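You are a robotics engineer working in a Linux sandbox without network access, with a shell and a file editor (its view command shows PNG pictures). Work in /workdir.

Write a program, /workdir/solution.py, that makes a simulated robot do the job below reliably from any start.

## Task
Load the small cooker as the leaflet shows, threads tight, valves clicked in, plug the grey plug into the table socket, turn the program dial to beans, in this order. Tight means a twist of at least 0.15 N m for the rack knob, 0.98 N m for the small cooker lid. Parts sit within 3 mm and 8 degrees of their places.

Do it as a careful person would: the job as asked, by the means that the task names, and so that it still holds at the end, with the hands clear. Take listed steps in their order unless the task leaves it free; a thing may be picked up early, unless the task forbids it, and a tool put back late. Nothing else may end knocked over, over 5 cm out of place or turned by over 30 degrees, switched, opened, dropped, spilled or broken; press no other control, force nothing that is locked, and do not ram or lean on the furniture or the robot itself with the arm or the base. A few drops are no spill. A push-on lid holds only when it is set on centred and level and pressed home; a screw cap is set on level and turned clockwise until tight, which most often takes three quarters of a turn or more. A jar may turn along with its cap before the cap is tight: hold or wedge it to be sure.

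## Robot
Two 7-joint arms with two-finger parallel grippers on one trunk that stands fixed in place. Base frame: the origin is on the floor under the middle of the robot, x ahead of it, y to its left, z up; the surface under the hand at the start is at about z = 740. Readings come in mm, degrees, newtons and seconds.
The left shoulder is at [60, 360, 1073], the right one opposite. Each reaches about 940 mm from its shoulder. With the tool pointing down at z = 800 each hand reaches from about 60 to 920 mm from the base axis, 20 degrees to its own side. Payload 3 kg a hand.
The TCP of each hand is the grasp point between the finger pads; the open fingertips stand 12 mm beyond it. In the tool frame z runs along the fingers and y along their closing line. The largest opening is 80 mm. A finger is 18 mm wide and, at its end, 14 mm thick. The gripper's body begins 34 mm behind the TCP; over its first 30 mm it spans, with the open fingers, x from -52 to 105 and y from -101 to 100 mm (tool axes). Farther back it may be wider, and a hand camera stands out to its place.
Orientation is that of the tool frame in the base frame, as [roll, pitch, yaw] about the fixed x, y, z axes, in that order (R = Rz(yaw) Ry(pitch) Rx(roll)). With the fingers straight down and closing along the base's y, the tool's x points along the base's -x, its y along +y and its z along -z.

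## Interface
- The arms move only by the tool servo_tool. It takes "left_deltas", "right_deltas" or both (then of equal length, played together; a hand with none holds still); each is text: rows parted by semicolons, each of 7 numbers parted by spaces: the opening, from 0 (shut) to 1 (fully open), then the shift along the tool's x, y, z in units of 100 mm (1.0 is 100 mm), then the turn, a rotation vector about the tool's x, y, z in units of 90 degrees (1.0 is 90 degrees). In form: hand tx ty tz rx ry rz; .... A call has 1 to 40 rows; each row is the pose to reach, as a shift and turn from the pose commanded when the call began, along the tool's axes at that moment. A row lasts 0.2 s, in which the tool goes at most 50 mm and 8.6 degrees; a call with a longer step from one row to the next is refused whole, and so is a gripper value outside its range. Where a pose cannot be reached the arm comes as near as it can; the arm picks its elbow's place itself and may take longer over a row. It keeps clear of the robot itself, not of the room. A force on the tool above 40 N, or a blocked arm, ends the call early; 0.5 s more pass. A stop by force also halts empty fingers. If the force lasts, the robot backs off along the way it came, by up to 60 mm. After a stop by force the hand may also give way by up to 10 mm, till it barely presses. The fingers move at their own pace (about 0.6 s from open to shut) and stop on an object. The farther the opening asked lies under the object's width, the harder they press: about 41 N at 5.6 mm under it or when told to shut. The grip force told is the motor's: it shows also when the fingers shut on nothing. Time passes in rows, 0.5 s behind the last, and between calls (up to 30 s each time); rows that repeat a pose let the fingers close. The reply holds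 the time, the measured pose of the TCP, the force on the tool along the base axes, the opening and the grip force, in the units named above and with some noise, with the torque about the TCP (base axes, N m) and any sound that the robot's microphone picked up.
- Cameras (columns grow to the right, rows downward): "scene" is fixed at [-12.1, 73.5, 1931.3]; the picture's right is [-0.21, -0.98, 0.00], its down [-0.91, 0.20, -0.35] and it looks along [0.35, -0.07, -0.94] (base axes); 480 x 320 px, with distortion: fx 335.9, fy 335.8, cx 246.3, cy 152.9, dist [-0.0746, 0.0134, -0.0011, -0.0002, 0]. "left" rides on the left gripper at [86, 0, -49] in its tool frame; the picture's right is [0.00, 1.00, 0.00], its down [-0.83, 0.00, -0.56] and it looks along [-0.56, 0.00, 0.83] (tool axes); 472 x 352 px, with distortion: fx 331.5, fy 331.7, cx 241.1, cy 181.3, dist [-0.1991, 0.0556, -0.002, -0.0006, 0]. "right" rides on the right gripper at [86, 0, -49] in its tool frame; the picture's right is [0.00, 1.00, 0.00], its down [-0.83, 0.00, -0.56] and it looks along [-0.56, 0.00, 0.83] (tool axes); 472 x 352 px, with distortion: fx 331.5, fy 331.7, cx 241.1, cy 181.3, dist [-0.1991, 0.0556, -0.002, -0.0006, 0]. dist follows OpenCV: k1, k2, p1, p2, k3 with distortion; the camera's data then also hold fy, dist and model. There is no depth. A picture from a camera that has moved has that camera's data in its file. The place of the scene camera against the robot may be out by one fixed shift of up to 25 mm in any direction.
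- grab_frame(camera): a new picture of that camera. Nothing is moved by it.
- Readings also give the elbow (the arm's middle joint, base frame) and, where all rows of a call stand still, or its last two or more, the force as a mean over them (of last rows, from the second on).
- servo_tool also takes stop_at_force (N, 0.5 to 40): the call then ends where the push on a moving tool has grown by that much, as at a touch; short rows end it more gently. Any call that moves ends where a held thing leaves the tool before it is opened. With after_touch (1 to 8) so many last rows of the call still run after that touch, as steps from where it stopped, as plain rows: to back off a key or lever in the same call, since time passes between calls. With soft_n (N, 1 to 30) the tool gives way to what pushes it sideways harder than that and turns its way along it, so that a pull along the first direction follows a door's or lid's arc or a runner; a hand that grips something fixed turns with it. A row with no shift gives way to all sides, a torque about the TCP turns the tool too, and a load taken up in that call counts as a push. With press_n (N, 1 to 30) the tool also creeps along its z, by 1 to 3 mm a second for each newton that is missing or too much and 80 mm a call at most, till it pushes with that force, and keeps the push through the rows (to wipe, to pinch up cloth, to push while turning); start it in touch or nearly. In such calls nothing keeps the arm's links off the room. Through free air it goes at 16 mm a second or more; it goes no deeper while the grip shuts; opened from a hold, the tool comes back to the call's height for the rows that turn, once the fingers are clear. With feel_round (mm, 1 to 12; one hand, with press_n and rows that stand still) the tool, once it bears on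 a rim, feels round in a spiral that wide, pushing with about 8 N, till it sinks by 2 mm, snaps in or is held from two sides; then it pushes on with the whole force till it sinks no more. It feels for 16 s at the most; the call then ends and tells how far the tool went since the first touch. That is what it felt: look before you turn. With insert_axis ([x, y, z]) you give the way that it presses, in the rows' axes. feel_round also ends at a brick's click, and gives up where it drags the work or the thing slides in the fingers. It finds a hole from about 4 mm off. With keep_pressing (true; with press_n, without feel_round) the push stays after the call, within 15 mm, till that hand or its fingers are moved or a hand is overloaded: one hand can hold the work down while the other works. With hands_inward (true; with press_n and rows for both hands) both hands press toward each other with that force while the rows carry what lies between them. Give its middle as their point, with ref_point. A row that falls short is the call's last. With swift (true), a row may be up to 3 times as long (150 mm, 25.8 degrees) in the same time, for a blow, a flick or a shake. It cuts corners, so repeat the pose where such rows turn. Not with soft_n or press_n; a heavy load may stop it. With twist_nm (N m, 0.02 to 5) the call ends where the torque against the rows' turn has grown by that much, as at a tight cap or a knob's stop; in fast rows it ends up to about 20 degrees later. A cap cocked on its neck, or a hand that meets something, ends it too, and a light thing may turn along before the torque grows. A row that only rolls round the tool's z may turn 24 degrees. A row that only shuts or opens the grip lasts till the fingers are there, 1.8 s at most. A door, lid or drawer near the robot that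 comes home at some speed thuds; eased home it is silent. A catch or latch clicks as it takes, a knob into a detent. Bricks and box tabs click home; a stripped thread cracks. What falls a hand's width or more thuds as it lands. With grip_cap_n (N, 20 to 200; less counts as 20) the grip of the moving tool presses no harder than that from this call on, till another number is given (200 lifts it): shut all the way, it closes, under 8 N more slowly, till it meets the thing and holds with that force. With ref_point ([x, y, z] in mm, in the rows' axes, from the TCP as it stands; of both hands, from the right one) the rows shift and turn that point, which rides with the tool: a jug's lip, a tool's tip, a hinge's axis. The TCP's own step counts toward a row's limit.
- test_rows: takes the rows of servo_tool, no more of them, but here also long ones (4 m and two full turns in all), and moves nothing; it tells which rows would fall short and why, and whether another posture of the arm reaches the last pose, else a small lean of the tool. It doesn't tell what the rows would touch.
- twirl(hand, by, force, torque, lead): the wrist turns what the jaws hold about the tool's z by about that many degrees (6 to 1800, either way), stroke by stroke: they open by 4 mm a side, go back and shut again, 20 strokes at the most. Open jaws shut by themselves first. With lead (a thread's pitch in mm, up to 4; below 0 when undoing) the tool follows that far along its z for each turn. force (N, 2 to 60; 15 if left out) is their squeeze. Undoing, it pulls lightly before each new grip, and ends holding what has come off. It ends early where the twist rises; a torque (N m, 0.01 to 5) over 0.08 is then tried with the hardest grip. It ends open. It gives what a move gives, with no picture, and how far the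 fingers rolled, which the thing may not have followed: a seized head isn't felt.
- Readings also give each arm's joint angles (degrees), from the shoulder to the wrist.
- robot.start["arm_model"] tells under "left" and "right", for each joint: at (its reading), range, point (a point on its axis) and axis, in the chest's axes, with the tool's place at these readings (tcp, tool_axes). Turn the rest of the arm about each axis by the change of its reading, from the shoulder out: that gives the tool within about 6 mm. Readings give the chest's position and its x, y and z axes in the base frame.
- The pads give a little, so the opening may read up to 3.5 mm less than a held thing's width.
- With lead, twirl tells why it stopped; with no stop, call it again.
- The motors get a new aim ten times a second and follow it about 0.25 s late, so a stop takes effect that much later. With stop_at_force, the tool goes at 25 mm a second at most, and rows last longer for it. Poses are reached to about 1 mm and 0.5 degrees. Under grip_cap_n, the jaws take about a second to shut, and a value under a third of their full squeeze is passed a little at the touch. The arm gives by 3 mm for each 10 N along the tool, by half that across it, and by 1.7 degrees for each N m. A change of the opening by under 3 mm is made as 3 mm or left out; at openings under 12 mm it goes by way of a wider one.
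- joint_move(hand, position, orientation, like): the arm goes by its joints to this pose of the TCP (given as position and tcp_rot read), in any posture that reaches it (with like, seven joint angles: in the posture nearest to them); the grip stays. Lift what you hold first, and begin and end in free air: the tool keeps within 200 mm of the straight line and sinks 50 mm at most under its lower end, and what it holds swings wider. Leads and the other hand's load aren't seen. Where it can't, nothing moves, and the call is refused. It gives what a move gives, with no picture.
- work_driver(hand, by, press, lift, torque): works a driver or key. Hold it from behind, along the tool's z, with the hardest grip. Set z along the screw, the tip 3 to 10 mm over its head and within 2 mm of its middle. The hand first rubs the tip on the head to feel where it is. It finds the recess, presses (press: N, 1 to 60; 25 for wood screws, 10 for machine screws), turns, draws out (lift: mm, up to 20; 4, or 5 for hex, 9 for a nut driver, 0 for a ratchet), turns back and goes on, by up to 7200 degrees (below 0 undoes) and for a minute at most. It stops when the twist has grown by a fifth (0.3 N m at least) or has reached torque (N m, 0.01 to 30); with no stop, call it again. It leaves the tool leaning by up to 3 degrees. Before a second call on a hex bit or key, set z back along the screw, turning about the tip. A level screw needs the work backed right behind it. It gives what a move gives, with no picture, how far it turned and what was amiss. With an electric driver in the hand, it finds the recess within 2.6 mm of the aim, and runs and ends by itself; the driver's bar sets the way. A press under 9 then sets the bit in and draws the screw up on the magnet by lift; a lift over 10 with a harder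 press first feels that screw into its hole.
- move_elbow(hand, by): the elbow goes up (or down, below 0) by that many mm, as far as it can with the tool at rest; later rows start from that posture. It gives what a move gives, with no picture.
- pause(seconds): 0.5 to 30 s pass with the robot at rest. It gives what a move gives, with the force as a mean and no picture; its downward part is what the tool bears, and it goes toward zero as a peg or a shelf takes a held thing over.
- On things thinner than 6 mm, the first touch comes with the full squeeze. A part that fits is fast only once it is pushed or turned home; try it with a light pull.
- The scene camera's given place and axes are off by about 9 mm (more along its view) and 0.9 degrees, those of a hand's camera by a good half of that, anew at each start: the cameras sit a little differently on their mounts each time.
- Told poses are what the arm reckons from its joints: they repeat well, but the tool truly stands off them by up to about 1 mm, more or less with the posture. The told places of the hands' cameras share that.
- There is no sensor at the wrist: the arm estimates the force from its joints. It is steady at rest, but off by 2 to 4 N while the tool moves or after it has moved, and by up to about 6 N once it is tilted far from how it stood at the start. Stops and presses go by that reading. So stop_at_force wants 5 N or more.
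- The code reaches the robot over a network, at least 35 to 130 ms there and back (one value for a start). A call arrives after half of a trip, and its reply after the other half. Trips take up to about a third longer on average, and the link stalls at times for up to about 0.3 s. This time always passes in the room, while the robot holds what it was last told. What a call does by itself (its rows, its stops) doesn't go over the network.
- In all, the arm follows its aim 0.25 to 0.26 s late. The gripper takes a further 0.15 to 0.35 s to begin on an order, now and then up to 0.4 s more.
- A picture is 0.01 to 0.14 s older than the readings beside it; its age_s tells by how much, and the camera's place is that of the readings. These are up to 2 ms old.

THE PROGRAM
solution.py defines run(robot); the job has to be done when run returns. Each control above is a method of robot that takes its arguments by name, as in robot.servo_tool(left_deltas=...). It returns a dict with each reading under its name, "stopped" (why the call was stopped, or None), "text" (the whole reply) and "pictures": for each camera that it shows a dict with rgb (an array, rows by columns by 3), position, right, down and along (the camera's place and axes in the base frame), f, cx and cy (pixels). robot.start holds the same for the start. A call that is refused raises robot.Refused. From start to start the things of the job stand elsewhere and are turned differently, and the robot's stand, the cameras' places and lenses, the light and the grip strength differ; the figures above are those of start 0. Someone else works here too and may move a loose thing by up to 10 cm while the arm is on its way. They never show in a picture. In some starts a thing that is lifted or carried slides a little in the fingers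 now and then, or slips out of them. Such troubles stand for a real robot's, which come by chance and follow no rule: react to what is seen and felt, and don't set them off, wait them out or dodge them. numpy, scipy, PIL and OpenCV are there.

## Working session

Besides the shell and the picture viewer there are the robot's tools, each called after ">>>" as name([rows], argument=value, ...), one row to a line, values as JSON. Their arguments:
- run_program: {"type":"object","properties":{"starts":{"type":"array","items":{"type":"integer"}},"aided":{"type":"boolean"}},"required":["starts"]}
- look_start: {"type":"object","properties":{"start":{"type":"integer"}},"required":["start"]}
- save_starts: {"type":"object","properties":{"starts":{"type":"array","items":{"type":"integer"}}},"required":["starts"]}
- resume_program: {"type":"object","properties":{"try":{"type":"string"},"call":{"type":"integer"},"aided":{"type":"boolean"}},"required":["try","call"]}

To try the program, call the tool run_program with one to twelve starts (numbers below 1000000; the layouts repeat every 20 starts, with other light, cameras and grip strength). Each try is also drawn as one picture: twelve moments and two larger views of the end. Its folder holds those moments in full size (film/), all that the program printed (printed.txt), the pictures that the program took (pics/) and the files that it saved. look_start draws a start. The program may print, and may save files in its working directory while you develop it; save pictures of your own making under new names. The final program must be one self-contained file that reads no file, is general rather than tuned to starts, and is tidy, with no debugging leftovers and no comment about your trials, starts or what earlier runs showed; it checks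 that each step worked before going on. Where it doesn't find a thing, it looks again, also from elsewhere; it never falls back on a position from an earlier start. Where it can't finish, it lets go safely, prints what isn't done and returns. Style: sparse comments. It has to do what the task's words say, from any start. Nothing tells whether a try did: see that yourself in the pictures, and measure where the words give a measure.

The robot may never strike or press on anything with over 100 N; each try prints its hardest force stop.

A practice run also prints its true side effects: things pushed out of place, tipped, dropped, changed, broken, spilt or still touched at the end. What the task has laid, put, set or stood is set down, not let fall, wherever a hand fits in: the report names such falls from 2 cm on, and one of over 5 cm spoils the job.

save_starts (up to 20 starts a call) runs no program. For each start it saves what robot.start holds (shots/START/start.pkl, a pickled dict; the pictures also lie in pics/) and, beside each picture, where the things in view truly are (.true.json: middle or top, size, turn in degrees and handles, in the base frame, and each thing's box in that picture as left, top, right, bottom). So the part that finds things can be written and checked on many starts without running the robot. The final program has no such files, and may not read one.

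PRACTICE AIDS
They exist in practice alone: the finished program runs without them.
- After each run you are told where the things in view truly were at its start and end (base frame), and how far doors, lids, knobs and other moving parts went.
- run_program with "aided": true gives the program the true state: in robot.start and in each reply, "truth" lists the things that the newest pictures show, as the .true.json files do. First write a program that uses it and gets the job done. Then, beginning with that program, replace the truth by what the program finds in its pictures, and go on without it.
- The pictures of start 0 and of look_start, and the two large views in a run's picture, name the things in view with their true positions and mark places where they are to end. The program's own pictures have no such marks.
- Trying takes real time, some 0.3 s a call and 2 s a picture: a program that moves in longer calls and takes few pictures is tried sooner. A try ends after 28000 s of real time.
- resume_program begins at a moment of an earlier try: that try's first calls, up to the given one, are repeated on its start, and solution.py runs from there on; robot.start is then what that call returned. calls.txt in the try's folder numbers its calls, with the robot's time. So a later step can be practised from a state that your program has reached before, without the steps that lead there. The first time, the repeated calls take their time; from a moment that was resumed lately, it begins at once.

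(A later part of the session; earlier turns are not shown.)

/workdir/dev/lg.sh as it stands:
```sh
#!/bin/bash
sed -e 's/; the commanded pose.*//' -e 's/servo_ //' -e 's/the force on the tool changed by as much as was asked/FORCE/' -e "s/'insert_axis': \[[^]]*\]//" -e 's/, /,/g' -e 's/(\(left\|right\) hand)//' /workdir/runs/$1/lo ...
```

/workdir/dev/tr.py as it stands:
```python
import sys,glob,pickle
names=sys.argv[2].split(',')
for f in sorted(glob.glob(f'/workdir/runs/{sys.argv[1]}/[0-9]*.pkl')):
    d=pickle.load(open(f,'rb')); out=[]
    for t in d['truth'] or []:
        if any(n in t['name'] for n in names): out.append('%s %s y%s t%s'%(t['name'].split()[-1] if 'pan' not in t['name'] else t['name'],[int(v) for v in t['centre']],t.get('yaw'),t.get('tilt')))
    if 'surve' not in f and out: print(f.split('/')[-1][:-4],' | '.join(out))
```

>>> run_program(starts=[57,59,60,66,67,68,69,70,71,72], aided=true)

```text
start 57: the program ran to its end; ended at 884 s after 381 calls; force stops 0; side effects: none; picture: runs/020_start57/film.png
truly, at the start (base frame, mm): small inner pot middle [625.0, 302.0, 810.0], turned -102.0 degrees; pan rack middle [334.0, 276.0, 796.0], turned -86.0 degrees; bean pan middle [581.0, 541.0, 761.0], turned 165.0 degrees; rice pan middle [339.0, 500.0, 761.0], turned 116.0 degrees; drip cup middle [302.0, -82.0, 761.0], turned 30.0 degrees; rice spoon middle [438.0, -494.0, 747.0], turned -77.0 degrees; rack knob middle [259.0, 123.0, 751.0], turned 149.0 degrees; small cooker lid middle [395.0, -289.0, 786.0], turned -54.0 degrees; steam valve middle [345.0, 107.0, 752.0], turned -54.0 degrees; grey plug middle [635.0, -394.0, 752.0], turned -90.0 degrees; table socket middle [742.0, -394.0, 787.0], turned -90.0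 degrees; program dial middle [413.0, 26.0, 827.0], turned to 0.0 degrees (shut 0.0, open 210.0); small cooker cord middle [626.0, -224.0, 748.0]; small cooker middle [538.0, 24.0, 832.0], turned -90.0 degrees; leaflet middle [828.0, 26.0, 1033.0], turned -90.0 degrees
truly, at the end (base frame, mm): drip cup middle [602.0, -92.0, 876.0], turned 28.0 degrees; rice spoon middle [478.0, 145.0, 910.0], turned 28.0 degrees; small cooker lid middle [540.0, 26.0, 972.0], turned -90.0 degrees; steam valve middle [596.0, -10.0, 986.0], turned -58.0 degrees; float valve middle [596.0, 66.0, 984.0], turned -19.0 degrees; grey plug middle [720.0, -394.0, 787.0], turned -90.0 degrees; table socket middle [742.0, -394.0, 787.0], turned -90.0 degrees; program dial middle [413.0, 26.0, 827.0], turned to 210.0 degrees (shut 0.0, open 210.0); small cooker middle [538.0, 24.0, 832.0], turned -90.0 degrees
truly, parts that move: program dial turns from 0 (shut) to 210 (open) degrees: 0 at the start, 0 to 210 on the way, 210 at the end

start 59: the program ran to its end; ended at 936 s after 429 calls; force stops 0; side effects: none; picture: runs/020_start59/film.png
truly, at the start (base frame, mm): small inner pot middle [632.0, 288.0, 810.0], turned -93.0 degrees; pan rack middle [407.0, 287.0, 796.0], turned -153.0 degrees; bean pan middle [698.0, 571.0, 761.0], turned 35.0 degrees; rice pan middle [397.0, 501.0, 761.0], turned -93.0 degrees; drip cup middle [322.0, 79.0, 761.0], turned -177.0 degrees; rice spoon middle [515.0, -484.0, 747.0], turned -91.0 degrees; rack knob middle [314.0, -53.0, 751.0], turned 157.0 degrees; small cooker lid middle [445.0, -289.0, 786.0], turned -54.0 degrees; steam valve middle [404.0, 64.0, 752.0], turned 169.0 degrees; grey plug middle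 [685.0, -394.0, 752.0], turned -90.0 degrees; table socket middle [792.0, -394.0, 787.0], turned -90.0 degrees; program dial middle [463.0, 26.0, 827.0], turned to 0.0 degrees (shut 0.0, open 210.0); leaflet middle [878.0, 26.0, 1033.0], turned -90.0 degrees; small cooker middle [588.0, 24.0, 832.0], turned -90.0 degrees; small cooker cord middle [677.0, -224.0, 748.0]
truly, at the end (base frame, mm): rice spoon middle [526.0, 142.0, 910.0], turned 29.0 degrees; small cooker lid middle [590.0, 26.0, 972.0], turned -89.0 degrees; steam valve middle [646.0, -9.0, 986.0], turned 166.0 degrees; float valve middle [645.0, 67.0, 984.0], turned 48.0 degrees; grey plug middle [770.0, -394.0, 787.0], turned -90.0 degrees; table socket middle [792.0, -394.0, 787.0], turned -90.0 degrees; program dial middle [463.0, 25.0, 827.0], turned to 210.0 degrees (shut 0.0, open 210.0); small cooker middle [588.0, 24.0, 832.0], turned -90.0 degrees
truly, parts that move: program dial turns from 0 (shut) to 210 (open) degrees: 0 at the start, 0 to 210 on the way, 210 at the end
retry float valve joint_move was refused: it found no way there; nothing moved

start 60: the program ran to its end; ended at 1028 s after 498 calls; force stops 0; side effects: none; picture: runs/020_start60/film.png
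truly, at the start (base frame, mm): small inner pot middle [577.0, 296.0, 810.0], turned -80.0 degrees; pan rack middle [324.0, 284.0, 796.0], turned -93.0 degrees; bean pan middle [578.0, 517.0, 761.0], turned -3.0 degrees; rice pan middle [304.0, 503.0, 761.0], turned -37.0 degrees; drip cup middle [307.0, 119.0, 761.0], turned -65.0 degrees; rice spoon middle [429.0, -496.0, 747.0], turned -98.0 degrees; rack knob middle [299.0, 43.0, 751.0], turned -166.0 degrees; small cooker lid middle [345.0, -289.0, 786.0], turned -54.0 degrees; steam valve middle [242.0, 111.0, 752.0], turned 151.0 degrees; float valve middle [430.0, 234.0, 747.0], turned -134.0 degrees; grey plug middle [585.0, -394.0, 752.0], turned -90.0 degrees; table socket middle [692.0, -394.0, 787.0], turned -90.0 degrees; program dial middle [363.0, 26.0, 827.0], turned to 0.0 degrees (shut 0.0, open 210.0); leaflet middle [778.0, 26.0, 1033.0], turned -90.0 degrees; small cooker middle [488.0, 24.0, 832.0], turned -90.0 degrees; small cooker cord middle [577.0, -224.0, 748.0]
truly, at the end (base frame, mm): drip cup middle [552.0, -91.0, 876.0], turned 29.0 degrees; rice spoon middle [425.0, 145.0, 910.0], turned 28.0 degrees; small cooker lid middle [490.0, 26.0, 972.0], turned -90.0 degrees; steam valve middle [546.0, -10.0, 986.0], turned 156.0 degrees; grey plug middle [670.0, -394.0, 787.0], turned -90.0 degrees; table socket middle [692.0, -394.0, 787.0], turned -90.0 degrees; program dial middle [363.0, 26.0, 827.0], turned to 210.0 degrees (shut 0.0, open 210.0); small cooker middle [488.0, 24.0, 832.0], turned -90.0 degrees
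truly, parts that move: program dial turns from 0 (shut) to 210 (open) degrees: 0 at the start, 0 to 210 on the way, 210 at the end
retry float valve the left hand did not get there (stopped in row 2 (left hand): the arm was blocked (hand on something outside); the commanded pose is now the measured one)

start 66: the program ran to its end; ended at 915 s after 403 calls; force stops 0; side effects: none; picture: runs/020_start66/film.png
truly, at the start (base frame, mm): small inner pot middle [603.0, 246.0, 810.0], turned -90.0 degrees; pan rack middle [377.0, 213.0, 796.0], turned -4.0 degrees; bean pan middle [582.0, 457.0, 761.0], turned 175.0 degrees; rice pan middle [372.0, 460.0, 761.0], turned -108.0 degrees; drip cup middle [379.0, -167.0, 761.0], turned 123.0 degrees; rice spoon middle [476.0, -558.0, 747.0], turned -103.0 degrees; rack knob middle [360.0, 23.0, 751.0], turned 33.0 degrees; small cooker lid middle [391.0, -345.0, 786.0], turned 91.0 degrees; steam valve middle [299.0, 101.0, 752.0], turned 109.0 degrees; grey plug middle [635.0, -444.0, 752.0], turned -90.0 degrees; table socket middle [742.0, -444.0, 787.0], turned -90.0 degrees; program dial middle [413.0, -24.0, 827.0], turned to 0.0 degrees (shut 0.0, open 210.0); leaflet middle [828.0, -24.0, 1033.0], turned -90.0 degrees; small cooker cord middle [627.0, -274.0, 748.0]; small cooker middle [538.0, -26.0, 832.0], turned -90.0 degrees
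truly, at the end (base frame, mm): drip cup middle [602.0, -144.0, 876.0], turned -152.0 degrees; rice spoon middle [478.0, 93.0, 910.0], turned 29.0 degrees; small cooker lid middle [541.0, -25.0, 972.0], turned -90.0 degrees; steam valve middle [596.0, -61.0, 986.0], turned 111.0 degrees; grey plug middle [720.0, -444.0, 787.0], turned -90.0 degrees; table socket middle [742.0, -444.0, 787.0], turned -90.0 degrees; program dial middle [413.0, -24.0, 827.0], turned to 210.0 degrees (shut 0.0, open 210.0); small cooker middle [539.0, -27.0, 832.0], turned -91.0 degrees; pin block middle [320.0, -59.0, 748.0], turned -90.0 degrees
truly, parts that move: program dial turns from 0 (shut) to 210 (open) degrees: 0 at the start, 0 to 210 on the way, 210 at the end

start 67: the program ran to its end; ended at 1180 s after 456 calls; force stops 0; side effects: none; picture: runs/020_start67/film.png
truly, at the start (base frame, mm): small inner pot middle [698.0, 251.0, 810.0], turned -94.0 degrees; pan rack middle [493.0, 270.0, 796.0], turned -81.0 degrees; bean pan middle [625.0, 499.0, 761.0], turned -16.0 degrees; rice pan middle [427.0, 470.0, 761.0], turned -90.0 degrees; drip cup middle [428.0, -15.0, 761.0], turned 1.0 degrees; rice spoon middle [448.0, -548.0, 747.0], turned -79.0 degrees; rack knob middle [363.0, 114.0, 751.0], turned -123.0 degrees; small cooker lid middle [445.0, -339.0, 786.0], turned -54.0 degrees; steam valve middle [317.0, 35.0, 752.0], turned 22.0 degrees; grey plug middle [685.0, -444.0, 752.0], turned -90.0 degrees; table socket middle [792.0, -444.0, 787.0], turned -90.0 degrees; program dial middle [463.0, -24.0, 827.0], turned to 0.0 degrees (shut 0.0, open 210.0); small cooker middle [588.0, -26.0, 832.0], turned -90.0 degrees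; small cooker cord middle [676.0, -274.0, 748.0]; pin block middle [370.0, -59.0, 748.0], turned -90.0 degrees; leaflet middle [878.0, -24.0, 1033.0], turned -90.0 degrees
truly, at the end (base frame, mm): drip cup middle [428.0, -15.0, 761.0], turned 1.0 degrees; rice spoon middle [448.0, -548.0, 747.0], turned -79.0 degrees; small cooker lid middle [590.0, -24.0, 972.0], turned -90.0 degrees; steam valve middle [355.0, 87.0, 753.0], turned -125.0 degrees; float valve middle [356.0, 302.0, 747.0], turned -90.0 degrees; grey plug middle [685.0, -444.0, 752.0], turned -90.0 degrees; table socket middle [792.0, -444.0, 787.0], turned -90.0 degrees; program dial middle [463.0, -24.0, 827.0], turned to 0.0 degrees (shut 0.0, open 210.0); pin block middle [370.0, -59.0, 748.0], turned -90.0 degrees; small cooker middle [588.0, -26.0, 832.0], turned -90.0 degrees
truly, parts that move: program dial turns from 0 (shut) to 210 (open) degrees: 0 at the start, 0 to 0 on the way, 0 at the end
retry pot the pot does not go in
retry bean pan the bean pan slipped in the hand
retry steam valve the steam valve slipped in the hand
retry steam valve the steam valve does not go in
retry steam valve the steam valve does not go in
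retry steam valve the steam valve does not go in
retry steam valve the steam valve does not go in
Stopped, as the steam valve does not go in. Not done: steam valve, float valve, drip cup, spoon, plug, dial.

start 68: the program ran to its end; ended at 1007 s after 459 calls; force stops 0; side effects: none; picture: runs/020_start68/film.png
truly, at the start (base frame, mm): small inner pot middle [562.0, 262.0, 810.0], turned -103.0 degrees; pan rack middle [319.0, 231.0, 796.0], turned 44.0 degrees; bean pan middle [668.0, 526.0, 761.0], turned -170.0 degrees; rice pan middle [282.0, 495.0, 761.0], turned 46.0 degrees; drip cup middle [311.0, -144.0, 761.0], turned -166.0 degrees; rice spoon middle [369.0, -559.0, 747.0], turned -105.0 degrees; rack knob middle [328.0, -71.0, 751.0], turned -46.0 degrees; small cooker lid middle [345.0, -339.0, 786.0], turned -54.0 degrees; steam valve middle [244.0, 22.0, 752.0], turned -157.0 degrees; grey plug middle [585.0, -444.0, 752.0], turned -90.0 degrees; table socket middle [692.0, -444.0, 787.0], turned -90.0 degrees; program dial middle [363.0, -24.0, 827.0], turned to 0.0 degrees (shut 0.0, open 210.0); leaflet middle [778.0, -24.0, 1033.0], turned -90.0 degrees; small cooker cord middle [577.0, -274.0, 748.0]; small cooker middle [488.0, -26.0, 832.0], turned -90.0 degrees
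truly, at the end (base frame, mm): drip cup middle [552.0, -142.0, 876.0], turned -153.0 degrees; rice spoon middle [426.0, 94.0, 910.0], turned 28.0 degrees; small cooker lid middle [490.0, -24.0, 972.0], turned -89.0 degrees; steam valve middle [547.0, -59.0, 986.0], turned -156.0 degrees; grey plug middle [670.0, -444.0, 787.0], turned -90.0 degrees; table socket middle [692.0, -444.0, 787.0], turned -90.0 degrees; program dial middle [363.0, -24.0, 827.0], turned to 210.0 degrees (shut 0.0, open 210.0); small cooker middle [488.0, -26.0, 832.0], turned -90.0 degrees
truly, parts that move: program dial turns from 0 (shut) to 210 (open) degrees: 0 at the start, 0 to 210 on the way, 210 at the end
retry bean pan the bean pan slipped in the hand

start 69: the program ran to its end; ended at 1099 s after 553 calls; force stops 0; side effects: none; picture: runs/020_start69/film.png
truly, at the start (base frame, mm): small inner pot middle [576.0, 211.0, 810.0], turned 0.0 degrees; pan rack middle [299.0, 191.0, 796.0], turned 1.0 degrees; bean pan middle [717.0, 423.0, 761.0], turned 86.0 degrees; rice pan middle [328.0, 419.0, 761.0], turned 46.0 degrees; drip cup middle [266.0, 79.0, 761.0], turned -57.0 degrees; rice spoon middle [336.0, -598.0, 747.0], turned -91.0 degrees; rack knob middle [324.0, 71.0, 751.0], turned -78.0 degrees; small cooker lid middle [345.0, -389.0, 786.0], turned -54.0 degrees; steam valve middle [334.0, -87.0, 752.0], turned 53.0 degrees; grey plug middle [585.0, -494.0, 752.0], turned -90.0 degrees; table socket middle [692.0, -494.0, 787.0], turned -90.0 degrees; program dial middle [363.0, -74.0, 827.0], turned to 0.0 degrees (shut 0.0, open 210.0); small cooker cord middle [577.0, -324.0, 748.0]; leaflet middle [778.0, -74.0, 1033.0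], turned -90.0 degrees; small cooker middle [488.0, -76.0, 832.0], turned -90.0 degrees; pin block middle [270.0, -109.0, 748.0], turned -90.0 degrees
truly, at the end (base frame, mm): drip cup middle [266.0, 79.0, 761.0], turned -57.0 degrees; rice spoon middle [336.0, -598.0, 747.0], turned -91.0 degrees; small cooker lid middle [490.0, -74.0, 972.0], turned -58.0 degrees; steam valve middle [334.0, -87.0, 752.0], turned 53.0 degrees; grey plug middle [585.0, -494.0, 752.0], turned -90.0 degrees; table socket middle [692.0, -494.0, 787.0], turned -90.0 degrees; program dial middle [362.0, -74.0, 827.0], turned to 0.0 degrees (shut 0.0, open 210.0); small cooker middle [488.0, -76.0, 832.0], turned -90.0 degrees; small cooker cord middle [577.0, -324.0, 748.0]; leaflet middle [778.0, -74.0, 1033.0], turned -90.0 degrees; sieve disc middle [480.0, 770.0, 749.0], turned -90.0 degrees
truly, parts that move: program dial turns from 0 (shut) to 210 (open) degrees: 0 at the start, 0 to 0 on the way, 0 at the end
retry lid the lid does not go in
retry lid the lid slipped in the hand
retry lid the lid was not found
retry lid the lid was not found
retry lid the lid was not found
Stopped, as the lid was not found. Not done: lid, steam valve, float valve, drip cup, spoon, plug, dial.

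start 70: the program ran to its end; ended at 959 s after 448 calls; force stops 0; side effects: none; picture: runs/020_start70/film.png
truly, at the start (base frame, mm): small inner pot middle [701.0, 232.0, 810.0], turned -89.0 degrees; bean pan middle [656.0, 464.0, 761.0], turned -124.0 degrees; rice pan middle [419.0, 387.0, 761.0], turned -4.0 degrees; drip cup middle [422.0, -60.0, 761.0], turned 172.0 degrees; rice spoon middle [478.0, -604.0, 747.0], turned -86.0 degrees; rack knob middle [407.0, -204.0, 751.0], turned 127.0 degrees; small cooker lid middle [447.0, -385.0, 786.0], turned 6.0 degrees; grey plug middle [685.0, -494.0, 752.0], turned -90.0 degrees; table socket middle [792.0, -494.0, 787.0], turned -90.0 degrees; program dial middle [463.0, -74.0, 827.0], turned to 0.0 degrees (shut 0.0, open 210.0); leaflet middle [878.0, -74.0, 1033.0], turned -90.0 degrees; small cooker cord middle [677.0, -324.0, 748.0]; small cooker middle [588.0, -76.0, 832.0], turned -90.0 degrees; pin block middle [370.0, -109.0, 748.0], turned -90.0 degrees
truly, at the end (base frame, mm): drip cup middle [653.0, -192.0, 876.0], turned -152.0 degrees; rice spoon middle [527.0, 44.0, 910.0], turned 29.0 degrees; small cooker lid middle [590.0, -74.0, 972.0], turned -90.0 degrees; steam valve middle [646.0, -110.0, 986.0], turned -88.0 degrees; grey plug middle [770.0, -494.0, 787.0], turned -90.0 degrees; table socket middle [792.0, -494.0, 787.0], turned -90.0 degrees; program dial middle [463.0, -74.0, 827.0], turned to 210.0 degrees (shut 0.0, open 210.0); small cooker middle [588.0, -76.0, 832.0], turned -90.0 degrees
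truly, parts that move: program dial turns from 0 (shut) to 210 (open) degrees: 0 at the start, 0 to 210 on the way, 210 at the end
retry float valve the float valve was not found

start 71: the program ran to its end; ended at 977 s after 426 calls; force stops 0; side effects: none; picture: runs/020_start71/film.png
truly, at the start (base frame, mm): small inner pot middle [645.0, 245.0, 810.0], turned -92.0 degrees; pan rack middle [347.0, 242.0, 796.0], turned 41.0 degrees; bean pan middle [580.0, 492.0, 761.0], turned -15.0 degrees; rice pan middle [374.0, 457.0, 761.0], turned 86.0 degrees; drip cup middle [364.0, -109.0, 761.0], turned -176.0 degrees; rice spoon middle [467.0, -543.0, 747.0], turned -104.0 degrees; rack knob middle [371.0, -11.0, 751.0], turned -101.0 degrees; small cooker lid middle [395.0, -339.0, 786.0], turned -54.0 degrees; steam valve middle [248.0, -28.0, 752.0], turned 6.0 degrees; float valve middle [497.0, 228.0, 747.0], turned 54.0 degrees; grey plug middle [635.0, -444.0, 752.0], turned -90.0 degrees; table socket middle [742.0, -444.0, 787.0], turned -90.0 degrees; program dial middle [413.0, -24.0, 827.0], turned to 0.0 degrees (shut 0.0, open 210.0); leaflet middle [828.0, -24.0, 1033.0], turned -90.0 degrees; small cooker cord middle [627.0, -274.0, 748.0]; small cooker middle [538.0, -26.0, 832.0], turned -90.0 degrees
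truly, at the end (base frame, mm): drip cup middle [603.0, -140.0, 876.0], turned -151.0 degrees; rice spoon middle [477.0, 95.0, 910.0], turned 28.0 degrees; small cooker lid middle [540.0, -24.0, 972.0], turned -90.0 degrees; steam valve middle [596.0, -60.0, 986.0], turned 2.0 degrees; grey plug middle [720.0, -444.0, 787.0], turned -90.0 degrees; table socket middle [742.0, -444.0, 787.0], turned -90.0 degrees; program dial middle [413.0, -24.0, 827.0], turned to 210.0 degrees (shut 0.0, open 210.0); small cooker middle [538.0, -26.0, 832.0], turned -90.0 degrees; pin block middle [320.0, -59.0, 748.0], turned -90.0 degrees
truly, parts that move: program dial turns from 0 (shut) to 210 (open) degrees: 0 at the start, 0 to 210 on the way, 210 at the end
retry pot the pot does not go in

start 72: the program ran to its end; ended at 1059 s after 485 calls; force stops 1, the hardest at 40 N; side effects: none; picture: runs/020_start72/film.png
truly, at the start (base frame, mm): small inner pot middle [740.0, 294.0, 810.0], turned -96.0 degrees; pan rack middle [458.0, 289.0, 796.0], turned -76.0 degrees; bean pan middle [657.0, 516.0, 761.0], turned -94.0 degrees; rice pan middle [445.0, 510.0, 761.0], turned -85.0 degrees; drip cup middle [473.0, -62.0, 761.0], turned -105.0 degrees; rice spoon middle [479.0, -483.0, 747.0], turned -96.0 degrees; rack knob middle [444.0, 45.0, 751.0], turned 20.0 degrees; small cooker lid middle [495.0, -289.0, 786.0], turned -54.0 degrees; steam valve middle [576.0, 249.0, 752.0], turned -168.0 degrees; grey plug middle [735.0, -394.0, 752.0], turned -90.0 degrees; table socket middle [842.0, -394.0, 787.0], turned -90.0 degrees; program dial middle [513.0, 26.0, 827.0], turned to 0.0 degrees (shut 0.0, open 210.0); small cooker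 middle [638.0, 24.0, 832.0], turned -90.0 degrees; pin block middle [420.0, -9.0, 748.0], turned -90.0 degrees; small cooker cord middle [726.0, -224.0, 748.0]; leaflet middle [928.0, 27.0, 1033.0], turned -91.0 degrees
truly, at the end (base frame, mm): rice spoon middle [575.0, 146.0, 910.0], turned 28.0 degrees; small cooker lid middle [640.0, 26.0, 972.0], turned -90.0 degrees; steam valve middle [696.0, -10.0, 986.0], turned -154.0 degrees; float valve middle [696.0, 66.0, 984.0], turned 65.0 degrees; grey plug middle [820.0, -394.0, 787.0], turned -90.0 degrees; table socket middle [842.0, -394.0, 787.0], turned -90.0 degrees; program dial middle [513.0, 26.0, 827.0], turned to 210.0 degrees (shut 0.0, open 210.0); small cooker middle [638.0, 24.0, 832.0], turned -90.0 degrees; pin block middle [420.0, -9.0, 748.0], turned -90.0 degrees
truly, parts that move: program dial turns from 0 (shut) to 210 (open) degrees: 0 at the start, 0 to 210 on the way, 210 at the end
retry pot the pot does not go in
retry drip cup the drip cup does not go in
retry spoon the spoon slipped in the hand
```

```bash
cd /workdir && dev/lg.sh 020_start69 250 | awk '/STEP lid/,0' | head -75
```

```text
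STEP lid real 966 cpu 75
PLAN lid left 16.3 [ 336.1 -394.6  824.5] [510.5 323.1 824.5] 20
#255 t612 l  p[446.8,-72.8,1190.3] r[-179.8,-33.8,-0.3] F[-0.8,-0.5,0.1] M[0.2,-0.06,0.01] gap 55.0 q[-25,-30,70,119,5,48,-135] 
#256 t616 joint_ l  p[379.9,-360.6,1189.8] r[-179.9,19.9,125.0] F[0.0,0.0,1.9] M[0.04,0.15,-0.01] gap 55.0 q[68,36,-3,56,-2,69,12] 
#258 t620 l  p[313.1,-360.9,937.2] r[-179.9,19.9,125.0] F[0.5,0.2,2.8] M[0.13,0.03,0.04] gap 55.0 q[54,40,21,89,-30,37,35] 
   look 259_lid l
   REFIT lid True rate 0.73 share 0.86 moved [ 0.  -0.1  0. ] at [ 345.8 -388.   740. ] err [0.8 1.  0. ] yaw -55.1/-54 tilt 0.0/0
#260 t621 l  p[330.4,-385.7,854.2] r[179.7,20.3,124.4] F[-1.1,-1.3,1.2] M[0.17,-0.17,0.1] gap 55.0 q[57,53,17,78,-32,34,35] 
#261 t624 l {'stop_at_force': 9} p[335.8,-395.3,824.5] r[-179.8,20.1,125.0] F[-0.6,-0.5,2.1] M[0.21,-0.01,0.05] gap 55.0 q[58,58,17,73,-32,33,34] 
#262 t626 l {'grip_cap_n': 200} p[335.7,-395.2,824.6] r[-179.8,20.1,125.3] F[-0.7,0.2,2.2] M[0.03,0.02,0.22] gap 17.8 q[58,58,16,73,-32,34,35] 
#263 t628 l  p[336.0,-395.3,884.2] r[-179.7,19.9,125.1] F[-1.1,-0.3,-6.9] M[-0.1,-0.05,0.24] gap 17.6 q[57,52,19,75,-30,38,33] 
#265 t634 l  p[510.0,323.2,861.9] r[179.9,20.1,125.9] F[-0.8,-1.8,-5.1] M[0.28,0.03,0.07] gap 17.6 q[23,7,-16,149,59,19,-102] 
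#266 t636 l  p[510.4,322.9,859.8] r[179.9,20.1,125.9] F[-0.8,-0.9,-5.0] M[0.17,0.16,-0.01] gap 17.6 q[23,7,-16,149,60,19,-103] 
#267 t638 l {'stop_at_force': 7} p[510.5,323.1,825.1] r[179.9,19.7,126.3] F[-0.8,-1.0,-2.8] M[0.02,0.1,0.11] gap 17.6 q[21,14,-13,146,70,18,-112] stopped in row 11 : FORCE
#268 t640 l  p[510.7,322.7,826.0] r[179.9,19.7,126.4] F[-0.9,-0.6,-4.5] M[0.06,0.14,0.07] gap 17.6 q[21,14,-13,146,70,18,-111] 
#269 t641 l  p[510.3,322.8,826.4] r[179.9,19.7,126.4] F[-1.2,-1.8,1.8] M[0.28,-0.06,0.01] gap 31.6 q[21,13,-13,146,70,18,-111] 
#270 t643 l  p[486.5,356.0,939.7] r[-180.0,19.6,126.4] F[-0.9,-0.4,1.9] M[0.02,0.06,-0.01] gap 31.6 q[16,-12,-18,156,29,26,-81] 
   look 271_lid l
   REFIT lid True rate 0.69 share 0.85 moved [1.7 0.3 0. ] at [521.5 330.5 739.9] err [ 0.5  0.5 -0.1] yaw -55.1/-53 tilt 0.1/0
PLAN lid left 5.6 [511.9 323.6 824.4] [ 481.4  -80.  1010.5] 0
#273 t645 l  p[511.8,322.8,944.6] r[179.9,0.0,124.9] F[-1.4,0.5,1.7] M[0.03,-0.02,0.23] gap 54.8 q[9,-5,-5,145,-1,40,-50] 
   look 274_lid l
   REFIT lid True rate 0.73 share 0.87 moved [ 0.1 -0.2  0. ] at [521.6 330.3 739.9] err [ 0.6  0.3 -0.1] yaw -54.5/-53 tilt 0.1/0
#275 t647 l  p[512.2,323.7,856.0] r[-179.9,-0.1,125.3] F[-2.2,1.0,0.9] M[-0.08,-0.27,0.14] gap 54.8 q[9,8,-4,146,1,26,-51] 
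#276 t650 l {'stop_at_force': 9} p[512.1,323.7,824.8] r[-179.9,-0.1,125.3] F[-0.7,-0.1,2.6] M[0.2,0.02,0.09] gap 54.8 q[9,13,-4,146,2,21,-52] 
#277 t652 l {'grip_cap_n': 200} p[511.9,323.6,824.7] r[-179.9,-0.1,125.7] F[-0.5,0.7,2.1] M[0.13,-0.1,0.23] gap 17.6 q[9,13,-4,146,2,21,-51] 
#278 t654 l  p[511.8,323.5,884.3] r[-179.9,-0.1,125.3] F[-0.7,0.0,-7.1] M[0.06,0.04,0.0] gap 17.6 q[9,4,-4,146,0,30,-50] 
#280 t658 l  p[481.9,-80.4,1058.1] r[179.8,0.2,126.2] F[-0.2,-0.5,-5.7] M[0.16,-0.1,0.17] gap 17.6 q[28,12,20,106,-5,63,-4] 
#281 t659 l  p[482.0,-78.6,1032.1] r[179.9,-0.3,126.2] F[1.5,1.8,-7.6] M[0.19,-0.15,0.04] gap 17.6 q[28,13,20,108,-5,60,-4] 
#282 t660 l  p[481.9,-79.6,1032.6] r[179.8,0.1,126.4] F[1.0,4.0,-7.9] M[0.11,-0.39,0.16] gap 17.6 q[28,13,20,108,-5,59,-4] 
#283 t662 l {'stop_at_force': 14} p[479.9,-80.5,1017.1] r[-179.9,0.2,126.2] F[-0.9,0.8,-4.2] M[0.08,0.01,0.14] gap 17.6 q[28,14,20,110,-5,57,-4] stopped in row 6 : FORCE
#284 t679 l {'press_n': 10,'feel_round': 5} p[479.0,-79.9,1017.2] r[179.7,3.1,124.3] F[2.9,1.3,-0.2] M[-0.2,-0.08,0.06] gap 17.6 q[27,12,20,112,-5,53,-6] the left tool went since the first touch: [-0.8,0.7,-0.1]
#285 t681 l {'stop_at_force': 14} p[478.9,-79.8,1017.2] r[179.6,3.2,124.2] F[2.7,-0.1,-3.8] M[0.0,0.19,-0.06] gap 17.6 q[27,12,20,113,-5,53,-6] stopped in row 7 : FORCE
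#286 t698 l {'press_n': 10,'feel_round': 5} p[479.0,-79.8,1017.2] r[-179.3,1.0,120.6] F[-5.5,10.7,2.3] M[-0.01,-0.04,0.06] gap 17.6 q[27,14,21,110,-5,56,-10] the left tool went since the first touch: [0.0,0.0,0.0]
#287 t700 l {'stop_at_force': 14} p[479.0,-79.6,1017.2] r[-179.2,0.9,120.6] F[-3.7,4.3,-2.4] M[-0.07,-0.13,0.04] gap 17.6 q[27,14,21,110,-4,56,-10] stopped in row 7 : FORCE
#288 t716 l {'press_n': 10,'feel_round': 5} p[479.3,-80.0,1017.1] r[-178.5,-0.3,122.0] F[-6.9,9.3,1.9] M[-0.05,0.12,0.09] gap 17.6 q[27,14,21,109,-4,58,-9] the left tool went since the first touch: [0.3,-0.4,0.0]
#289 t718 l  p[479.4,-80.1,1017.3] r[-178.2,-1.0,122.0] F[-1.4,3.2,-28.9] M[0.04,0.15,0.14] gap 17.6 q[27,15,21,108,-4,59,-9] 
FAILURE the lid does not go in
#290 t719 l  p[479.4,-80.1,1017.3] r[-178.2,-1.0,122.0] F[-1.5,3.2,-28.7] M[0.05,0.16,0.13] gap 17.6 q[27,15,21,108,-4,59,-9] 
#292 t720 l  p[480.5,-82.5,1076.9] r[-178.5,0.0,121.9] F[-0.8,0.4,-1.1] M[0.07,0.07,0.04] gap 0.0 q[26,12,21,104,-3,66,-10] stopped in row 2 : the held thing left the tool
FAILURE the lid slipped in the hand
#293 t721 l  p[480.5,-82.5,1076.8] r[-178.5,0.0,121.9] F[-1.5,0.9,-0.8] M[0.06,-0.24,0.02] gap 0.0 q[26,12,21,104,-3,66,-10] 
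#294 t723 l  p[480.5,-82.5,1076.8] r[-178.5,0.0,121.9] F[-1.5,0.9,-0.8] M[0.06,-0.24,0.03] gap 59.6 q[26,12,21,104,-3,66,-10] 
#295 t724 l  p[480.1,-82.7,1136.8] r[-178.5,0.0,121.9] F[-1.4,-0.4,-0.7] M[0.08,0.03,0.11] gap 59.6 q[26,10,22,97,-2,74,-10] 
#297 t728 l  p[400.2,600.4,1150.9] r[180.0,-0.1,-144.8] F[-2.6,-0.4,1.1] M[0.02,-0.35,0.05] gap 59.6 q[-15,-27,-17,133,-8,73,7] 
#299 t733 r  p[525.7,-199.4,1131.9] r[179.9,-4.0,-86.9] F[-0.1,-0.9,-0.3] M[0.1,0.1,-0.13] gap 80.0 q[15,-11,5,122,-3,71,-72] 
   look 300_lid r
#302 t738 r  p[434.7,4.4,1138.4] r[-180.0,-13.8,143.2] F[-0.6,-0.8,0.5] M[0.13,0.03,-0.1] gap 80.0 q[18,-5,21,114,16,75,71] 
   look 303_lid r
   REFIT cooker True rate 0.35 share 0.86 moved [ 0.1 -0.3  0. ] at [491.1 -73.4 740. ] err [1.1 0.6 0. ] yaw -0.1/0 tilt 0.0/0
SEARCH lid [ 489.8  -77.1 1037.1]
#305 t740 r  p[480.0,-71.1,1074.2] r[179.9,-24.2,150.0] F[0.8,-0.1,-0.5] M[0.16,0.24,-0.05] gap 80.0 q[13,1,14,116,21,77,50] 
   look 306_lid r
#308 t749 r  p[561.9,46.1,1039.1] r[179.8,1.0,60.0] F[0.0,-1.1,-0.4] M[0.1,0.01,-0.07] gap 80.0 q[6,23,38,97,-16,66,-191] 
   look 309_lid r
   LOCATE lid 0.11 at [ 555.1 -529.3  740. ] err [  65.1 -455.3 -186. ] yaw 15.3/-58 tilt 0.0/0
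#311 t756 r  p[479.5,-97.3,1186.0] r[179.9,-29.2,-139.9] F[0.8,0.1,-0.7] M[-0.03,0.07,-0.13] gap 80.0 q[10,9,26,89,-6,112,-4] 
   look 312_lid r
#314 t759 r  p[480.7,-144.6,1195.3] r[179.6,-3.8,170.0] F[-0.6,-0.2,-1.0] M[0.07,0.15,-0.12] gap 80.0 q[2,-15,21,115,8,82,31] 
   look 315_lid r
#317 t762 r  p[484.4,-445.6,1200.6] r[-179.9,-1.3,-169.9] F[-0.5,0.7,-0.7] M[0.07,0.13,-0.09] gap 80.0 q[-8,-22,-3,123,-2,81,-20] 
   look 318_lid r
#320 t764 r  p[484.2,-458.8,1181.5] r[-179.8,-34.0,179.6] F[1.8,0.1,-1.3] M[0.15,0.17,-0.04] gap 80.0 q[-9,0,-1,100,-6,113,-10] 
   look 321_lid r
   LOCATE lid 0.00 
#323 t769 r  p[400.3,-600.8,1149.8] r[179.8,0.1,145.1] F[0.3,0.3,0.1] M[-0.03,0.18,-0.1] gap 80.0 q[-22,-26,-12,133,-5,73,4] 
#325 t773 l  p[478.6,96.6,1184.8] r[179.8,-28.8,140.1] F[-1.0,1.6,0.4] M[-0.12,-0.05,0.0] gap 79.6 q[18,8,17,89,-5,112,-5] 
   look 326_lid l
#328 t776 l  p[481.4,144.8,1194.6] r[-179.9,-4.0,-170.3] F[-1.1,-0.4,-0.8] M[0.29,-0.03,0.1] gap 79.6 q[12,-14,13,115,6,82,33] 
   look 329_lid l
#331 t778 l  p[482.5,444.9,1200.7] r[179.8,-1.0,170.2] F[-0.9,1.5,1.0] M[-0.12,-0.08,0.24] gap 79.6 q[2,-23,-11,123,-5,81,-17] 
#332 t779 l  p[484.1,445.5,1199.7] r[179.8,-1.0,170.3] F[-1.4,1.0,1.3] M[-0.1,0.0,0.2] gap 79.6 q[2,-23,-11,123,-5,81,-17] 
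   look 333_lid l
#335 t782 l  p[483.7,459.7,1180.6] r[-179.6,-34.3,179.7] F[-2.1,1.6,1.1] M[0.15,-0.06,0.11] gap 79.6 q[1,0,-11,100,-6,113,-11] 
   look 336_lid l
```

```bash
cd /workdir && dev/lg.sh 020_start67 230 | awk '/STEP steam/,0' | head -62; python dev/tr.py 020_start67 "steam valve" | tail -22 | cut -c1-150
```

```text
STEP steam valve real 1023 cpu 86
PLAN steam valve right 4.2 [317.9  35.6 758. ] [646.9 -59.4 995.6] 0
#266 t655 l  p[398.9,600.6,1148.6] r[-179.9,0.0,-145.0] F[0.0,-1.0,2.2] M[0.17,0.06,0.27] gap 79.5 q[-46,-26,9,133,4,72,-4] 
#267 t656 l  p[400.4,599.9,1149.6] r[-179.9,0.0,-145.0] F[0.6,-0.7,1.6] M[0.08,0.21,0.2] gap 79.5 q[-46,-26,9,133,4,73,-4] 
#269 t664 r  p[318.1,35.0,827.8] r[179.9,-0.1,-34.6] F[-0.6,-1.5,0.4] M[0.07,0.02,0.13] gap 48.1 q[72,15,-14,142,9,23,-95] 
   look 270_steam r
   REFIT steam valve True rate 0.65 share 1.00 moved [ 0.2 -0.2  0. ] at [318.1  35.4 740. ] err [1.1 0.4 0. ] yaw -20.2/22 tilt 0.0/0
#271 t665 r  p[317.7,35.5,789.4] r[180.0,0.3,-35.1] F[0.1,-1.0,0.9] M[0.15,0.03,-0.05] gap 48.1 q[69,22,-10,141,13,18,-98] 
#272 t668 r {'stop_at_force': 9} p[318.1,35.4,758.3] r[179.7,-0.1,-34.6] F[-0.5,-0.9,1.1] M[0.14,0.01,0.08] gap 48.1 q[67,27,-8,140,14,15,-99] 
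#273 t670 r {'grip_cap_n': 200} p[318.1,35.1,758.3] r[-179.9,-0.4,-34.7] F[-0.5,-1.2,0.9] M[0.19,0.04,0.04] gap 26.3 q[68,27,-8,140,14,14,-98] 
#274 t672 r  p[318.8,34.9,818.2] r[179.8,-0.1,-34.6] F[-0.2,-1.5,-0.7] M[0.16,-0.04,0.0] gap 26.3 q[72,17,-14,142,11,22,-96] 
#276 t673 r  p[318.6,34.7,1016.5] r[179.9,-0.1,-34.7] F[-0.1,-1.8,-0.6] M[0.15,0.01,0.02] gap 0.0 q[72,-9,-15,137,-3,52,-86] heard: thud | stopped in row 5 : the held thing left the tool
FAILURE the steam valve slipped in the hand
#277 t674 r  p[318.6,34.6,1016.6] r[179.8,-0.1,-34.6] F[-0.2,-1.9,-0.3] M[0.16,-0.01,0.0] gap 0.0 q[72,-9,-15,137,-3,52,-86] 
#278 t676 r  p[318.6,34.6,1016.6] r[179.8,-0.1,-34.6] F[-0.1,-1.9,-0.3] M[0.15,0.0,0.01] gap 59.9 q[72,-9,-15,137,-3,52,-86] 
#279 t678 r  p[318.6,34.1,1077.0] r[179.8,-0.1,-34.7] F[-0.6,-1.2,0.1] M[0.1,-0.11,-0.07] gap 59.9 q[72,-14,-14,132,-4,61,-86] 
#281 t681 r  p[646.6,-100.4,1139.8] r[179.9,-13.9,-36.9] F[-0.6,-1.3,0.0] M[0.19,-0.12,-0.21] gap 79.9 q[55,12,-31,96,-6,66,-116] 
   look 282_steam r
#284 t687 r  p[399.1,-600.3,1148.6] r[179.8,0.2,145.1] F[0.0,-0.2,0.5] M[0.1,-0.09,-0.02] gap 79.9 q[12,-34,-39,133,-21,76,18] 
#285 t688 r  p[400.6,-600.0,1150.1] r[-179.9,0.0,144.8] F[0.6,-0.5,-0.1] M[0.06,-0.09,-0.02] gap 79.9 q[12,-34,-38,132,-21,77,19] 
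#287 t692 l  p[504.3,75.7,1129.8] r[180.0,-4.2,143.0] F[0.9,0.5,1.2] M[-0.15,0.03,0.03] gap 79.5 q[-14,-4,46,113,3,75,-7] 
   look 288_steam l
   REFIT cooker True rate 0.64 share 0.53 moved [ 0.3 -0.3  0. ] at [590.9 -23.7 740. ] err [0.9 0.3 0. ] yaw 0.2/0 tilt 0.0/0
SEARCH steam valve [ 318.4   34.7 1010.4]
#290 t695 l  p[309.6,39.8,1074.1] r[-179.9,-23.7,150.3] F[0.2,1.6,0.6] M[-0.09,-0.08,0.12] gap 79.5 q[-7,-17,51,127,18,88,6] 
   look 291_steam l
#293 t700 l  p[441.9,105.7,1039.9] r[180.0,1.0,29.7] F[-1.1,-1.0,-0.6] M[0.15,-0.14,0.06] gap 79.5 q[11,-14,22,138,7,56,-122] 
   look 294_steam l
   LOCATE steam valve 0.44 at [358.7  83.6 740. ] err [ 0.7 -0.4  4. ] yaw -6.2/-136 tilt 0.0/90
PLAN steam valve right 5.2 [358.7  83.6 758. ] [647.3 -59.5 995.6] 0
#296 t710 l  p[399.2,600.2,1150.3] r[-179.8,-0.1,-144.7] F[-0.4,-0.6,-0.5] M[0.07,-0.27,0.23] gap 79.5 q[-49,-26,12,133,6,73,-5] 
#298 t717 r  p[358.3,84.2,829.4] r[-179.9,0.0,-36.0] F[-0.6,-1.3,-0.2] M[0.2,-0.06,-0.04] gap 47.7 q[79,23,-21,130,17,29,-100] 
#299 t718 r  p[358.2,84.2,828.1] r[-179.9,0.0,-36.5] F[-0.8,-1.3,-0.1] M[0.19,-0.04,-0.03] gap 47.7 q[79,24,-21,130,17,29,-100] 
   look 300_steam r
   REFIT steam valve False rate 0.24 share 1.00 moved [0. 0. 0.] at [358.7  83.6 740. ] err [ 0.7 -0.4  4. ] yaw -6.2/-136 tilt 0.0/90
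   LOCATE steam valve 0.30 at [358.4  84.2 740. ] err [0.4 0.2 4. ] yaw 6.9/-136 tilt 0.0/90
SEARCH steam valve [358.7  83.6 752.1]
#302 t725 r  p[402.5,-600.4,1150.4] r[-180.0,-0.1,145.0] F[-0.5,-1.4,0.5] M[0.07,0.01,-0.14] gap 47.7 q[13,-34,-40,132,-22,77,19] 
#303 t726 r  p[400.0,-600.1,1149.4] r[-180.0,-0.1,145.0] F[0.1,-1.3,0.9] M[0.11,0.01,-0.07] gap 47.7 q[13,-35,-40,132,-22,77,19] 
#305 t729 l  p[348.7,78.9,1071.7] r[179.8,-23.9,-150.0] F[-1.2,1.1,2.7] M[0.02,-0.36,0.03] gap 79.5 q[-27,-34,54,136,44,88,37] 
#306 t730 l  p[349.2,77.9,1074.6] r[179.8,-23.8,-150.1] F[-2.2,1.8,1.0] M[-0.17,-0.35,0.12] gap 79.5 q[-27,-34,53,136,44,88,37] 
   look 307_steam l
#309 t735 l  p[358.6,226.1,1039.0] r[-179.9,1.1,90.1] F[0.4,-0.3,-0.1] M[0.07,-0.11,-0.06] gap 79.5 q[0,-42,24,159,19,62,-82] 
   look 310_steam l
   LOCATE steam valve 0.44 at [358.7  82.7 740. ] err [ 0.7 -1.3  4. ] yaw 2.4/-136 tilt 0.0/90
#312 t740 l  p[399.3,600.1,1149.3] r[179.9,-0.2,-144.9] F[-1.5,-0.7,-0.7] M[0.0,-0.32,-0.01] gap 79.5 q[-53,-27,15,133,7,73,-6] 
#314 t747 r  p[356.8,83.2,826.1] r[179.8,0.1,-36.1] F[-0.7,-0.8,0.6] M[0.02,-0.1,0.02] gap 47.7 q[80,24,-23,130,19,29,-101] 
#315 t748 r  p[359.1,82.7,828.5] r[-179.7,-0.1,-36.2] F[-0.6,-1.0,0.2] M[0.02,-0.09,-0.12] gap 47.7 q[80,24,-23,130,19,29,-101] 
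#316 t749 r  p[358.5,82.5,790.2] r[179.8,0.0,-36.2] F[0.1,-0.3,0.5] M[0.05,-0.02,0.02] gap 47.7 q[77,29,-19,129,22,26,-103] 
#317 t752 r {'stop_at_force': 9} p[359.3,82.9,757.7] r[179.8,0.0,-36.2] F[-0.4,-0.2,1.5] M[-0.01,-0.12,0.1] gap 47.7 q[76,34,-17,127,25,23,-106] 
#318 t754 r {'grip_cap_n': 200} p[359.3,82.8,757.7] r[179.8,0.0,-36.2] F[-0.4,-0.3,1.4] M[0.0,-0.13,0.1] gap 25.9 q[76,34,-17,127,25,23,-106] 
#319 t756 r  p[359.0,82.6,817.7] r[179.8,0.0,-36.2] F[-1.4,-0.8,-0.7] M[0.05,-0.08,0.01] gap 25.9 q[79,25,-22,129,19,28,-101] 
#321 t760 r  p[647.0,-59.9,1035.1] r[-179.9,0.0,-30.9] F[-0.1,-0.9,-0.2] M[-0.04,-0.01,0.01] gap 25.9 q[61,26,-40,95,18,66,-133] 
#322 t761 r  p[647.5,-59.8,1009.2] r[-179.8,0.0,-30.4] F[-0.3,-0.9,0.5] M[-0.07,-0.04,-0.02] gap 25.9 q[60,28,-39,97,19,62,-134] 
#323 t762 r {'stop_at_force': 6} p[647.5,-59.6,1004.8] r[-179.8,0.0,-30.4] F[-0.5,-0.9,1.6] M[-0.14,-0.11,0.0] gap 25.9 q[60,28,-39,97,19,62,-134] stopped in row 4 : FORCE
#324 t780 r {'press_n': 10,'feel_round': 4} p[647.1,-60.1,1005.0] r[179.9,-0.4,-29.3] F[2.0,-1.5,7.9] M[0.05,-0.05,-0.05] gap 25.9 q[58,27,-36,97,17,61,-134] the right tool went since the first touch: [-0.5,-0.6,0.0]
#325 t781 r {'stop_at_force': 6} p[646.9,-60.0,1005.0] r[-179.6,-0.2,-30.5] F[0.6,-1.4,2.2] M[0.01,-0.11,-0.08] gap 25.9 q[58,27,-36,98,17,61,-133] stopped in row 3 : FORCE
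#326 t798 r {'press_n': 10,'feel_round': 4} p[646.4,-59.4,1004.9] r[-179.5,-0.1,-30.0] F[-2.6,1.7,8.0] M[0.03,-0.1,0.02] gap 25.9 q[55,26,-32,98,16,61,-133] the right tool went since the first touch: [1.0,0.0,-0.1]
#327 t799 r {'stop_at_force': 6} p[646.9,-60.1,1004.7] r[-180.0,-0.1,-30.5] F[-0.4,0.0,2.5] M[-0.04,-0.07,0.09] gap 25.9 q[55,26,-32,97,15,61,-132] stopped in row 3 : FORCE
#328 t816 r {'press_n': 10,'feel_round': 4} p[646.5,-59.6,1004.7] r[179.9,-0.1,-31.4] F[-0.8,-3.4,8.0] M[0.07,-0.22,-0.14] gap 25.9 q[53,26,-30,97,14,61,-130] the right tool went since the first touch: [-0.4,0.6,0.0]
#329 t817 r  p[645.7,-57.9,1006.2] r[179.7,-0.1,-30.5] F[-0.6,-0.6,-0.6] M[0.1,-0.12,-0.09] gap 25.9 q[53,25,-30,97,14,61,-130] 
FAILURE the steam valve does not go in
264_lid valve [317, 35, 752] y22.0 t0
270_steam valve [317, 35, 752] y22.0 t0
282_steam valve [358, 84, 753] y-136.0 t90
288_steam valve [358, 84, 753] y-136.0 t90
291_steam valve [358, 84, 753] y-136.0 t90
294_steam valve [358, 84, 753] y-136.0 t90
300_steam valve [358, 84, 753] y-136.0 t90
307_steam valve [358, 84, 753] y-136.0 t90
310_steam valve [358, 84, 753] y-136.0 t90
338_steam valve [355, 85, 753] y-126.0 t90
341_steam valve [355, 85, 753] y-126.0 t90
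346_steam valve [355, 85, 753] y-126.0 t90
353_steam valve [355, 85, 753] y-126.0 t90
375_steam valve [354, 85, 753] y-127.0 t90
379_steam valve [354, 85, 753] y-127.0 t90
384_steam valve [354, 85, 753] y-127.0 t90
391_steam valve [354, 85, 753] y-127.0 t90
414_steam valve [355, 86, 753] y-127.0 t90
418_steam valve [355, 86, 753] y-127.0 t90
424_steam valve [355, 86, 753] y-127.0 t90
430_steam valve [355, 86, 753] y-127.0 t90
452_steam valve [355, 87, 753] y-125.0 t90
```

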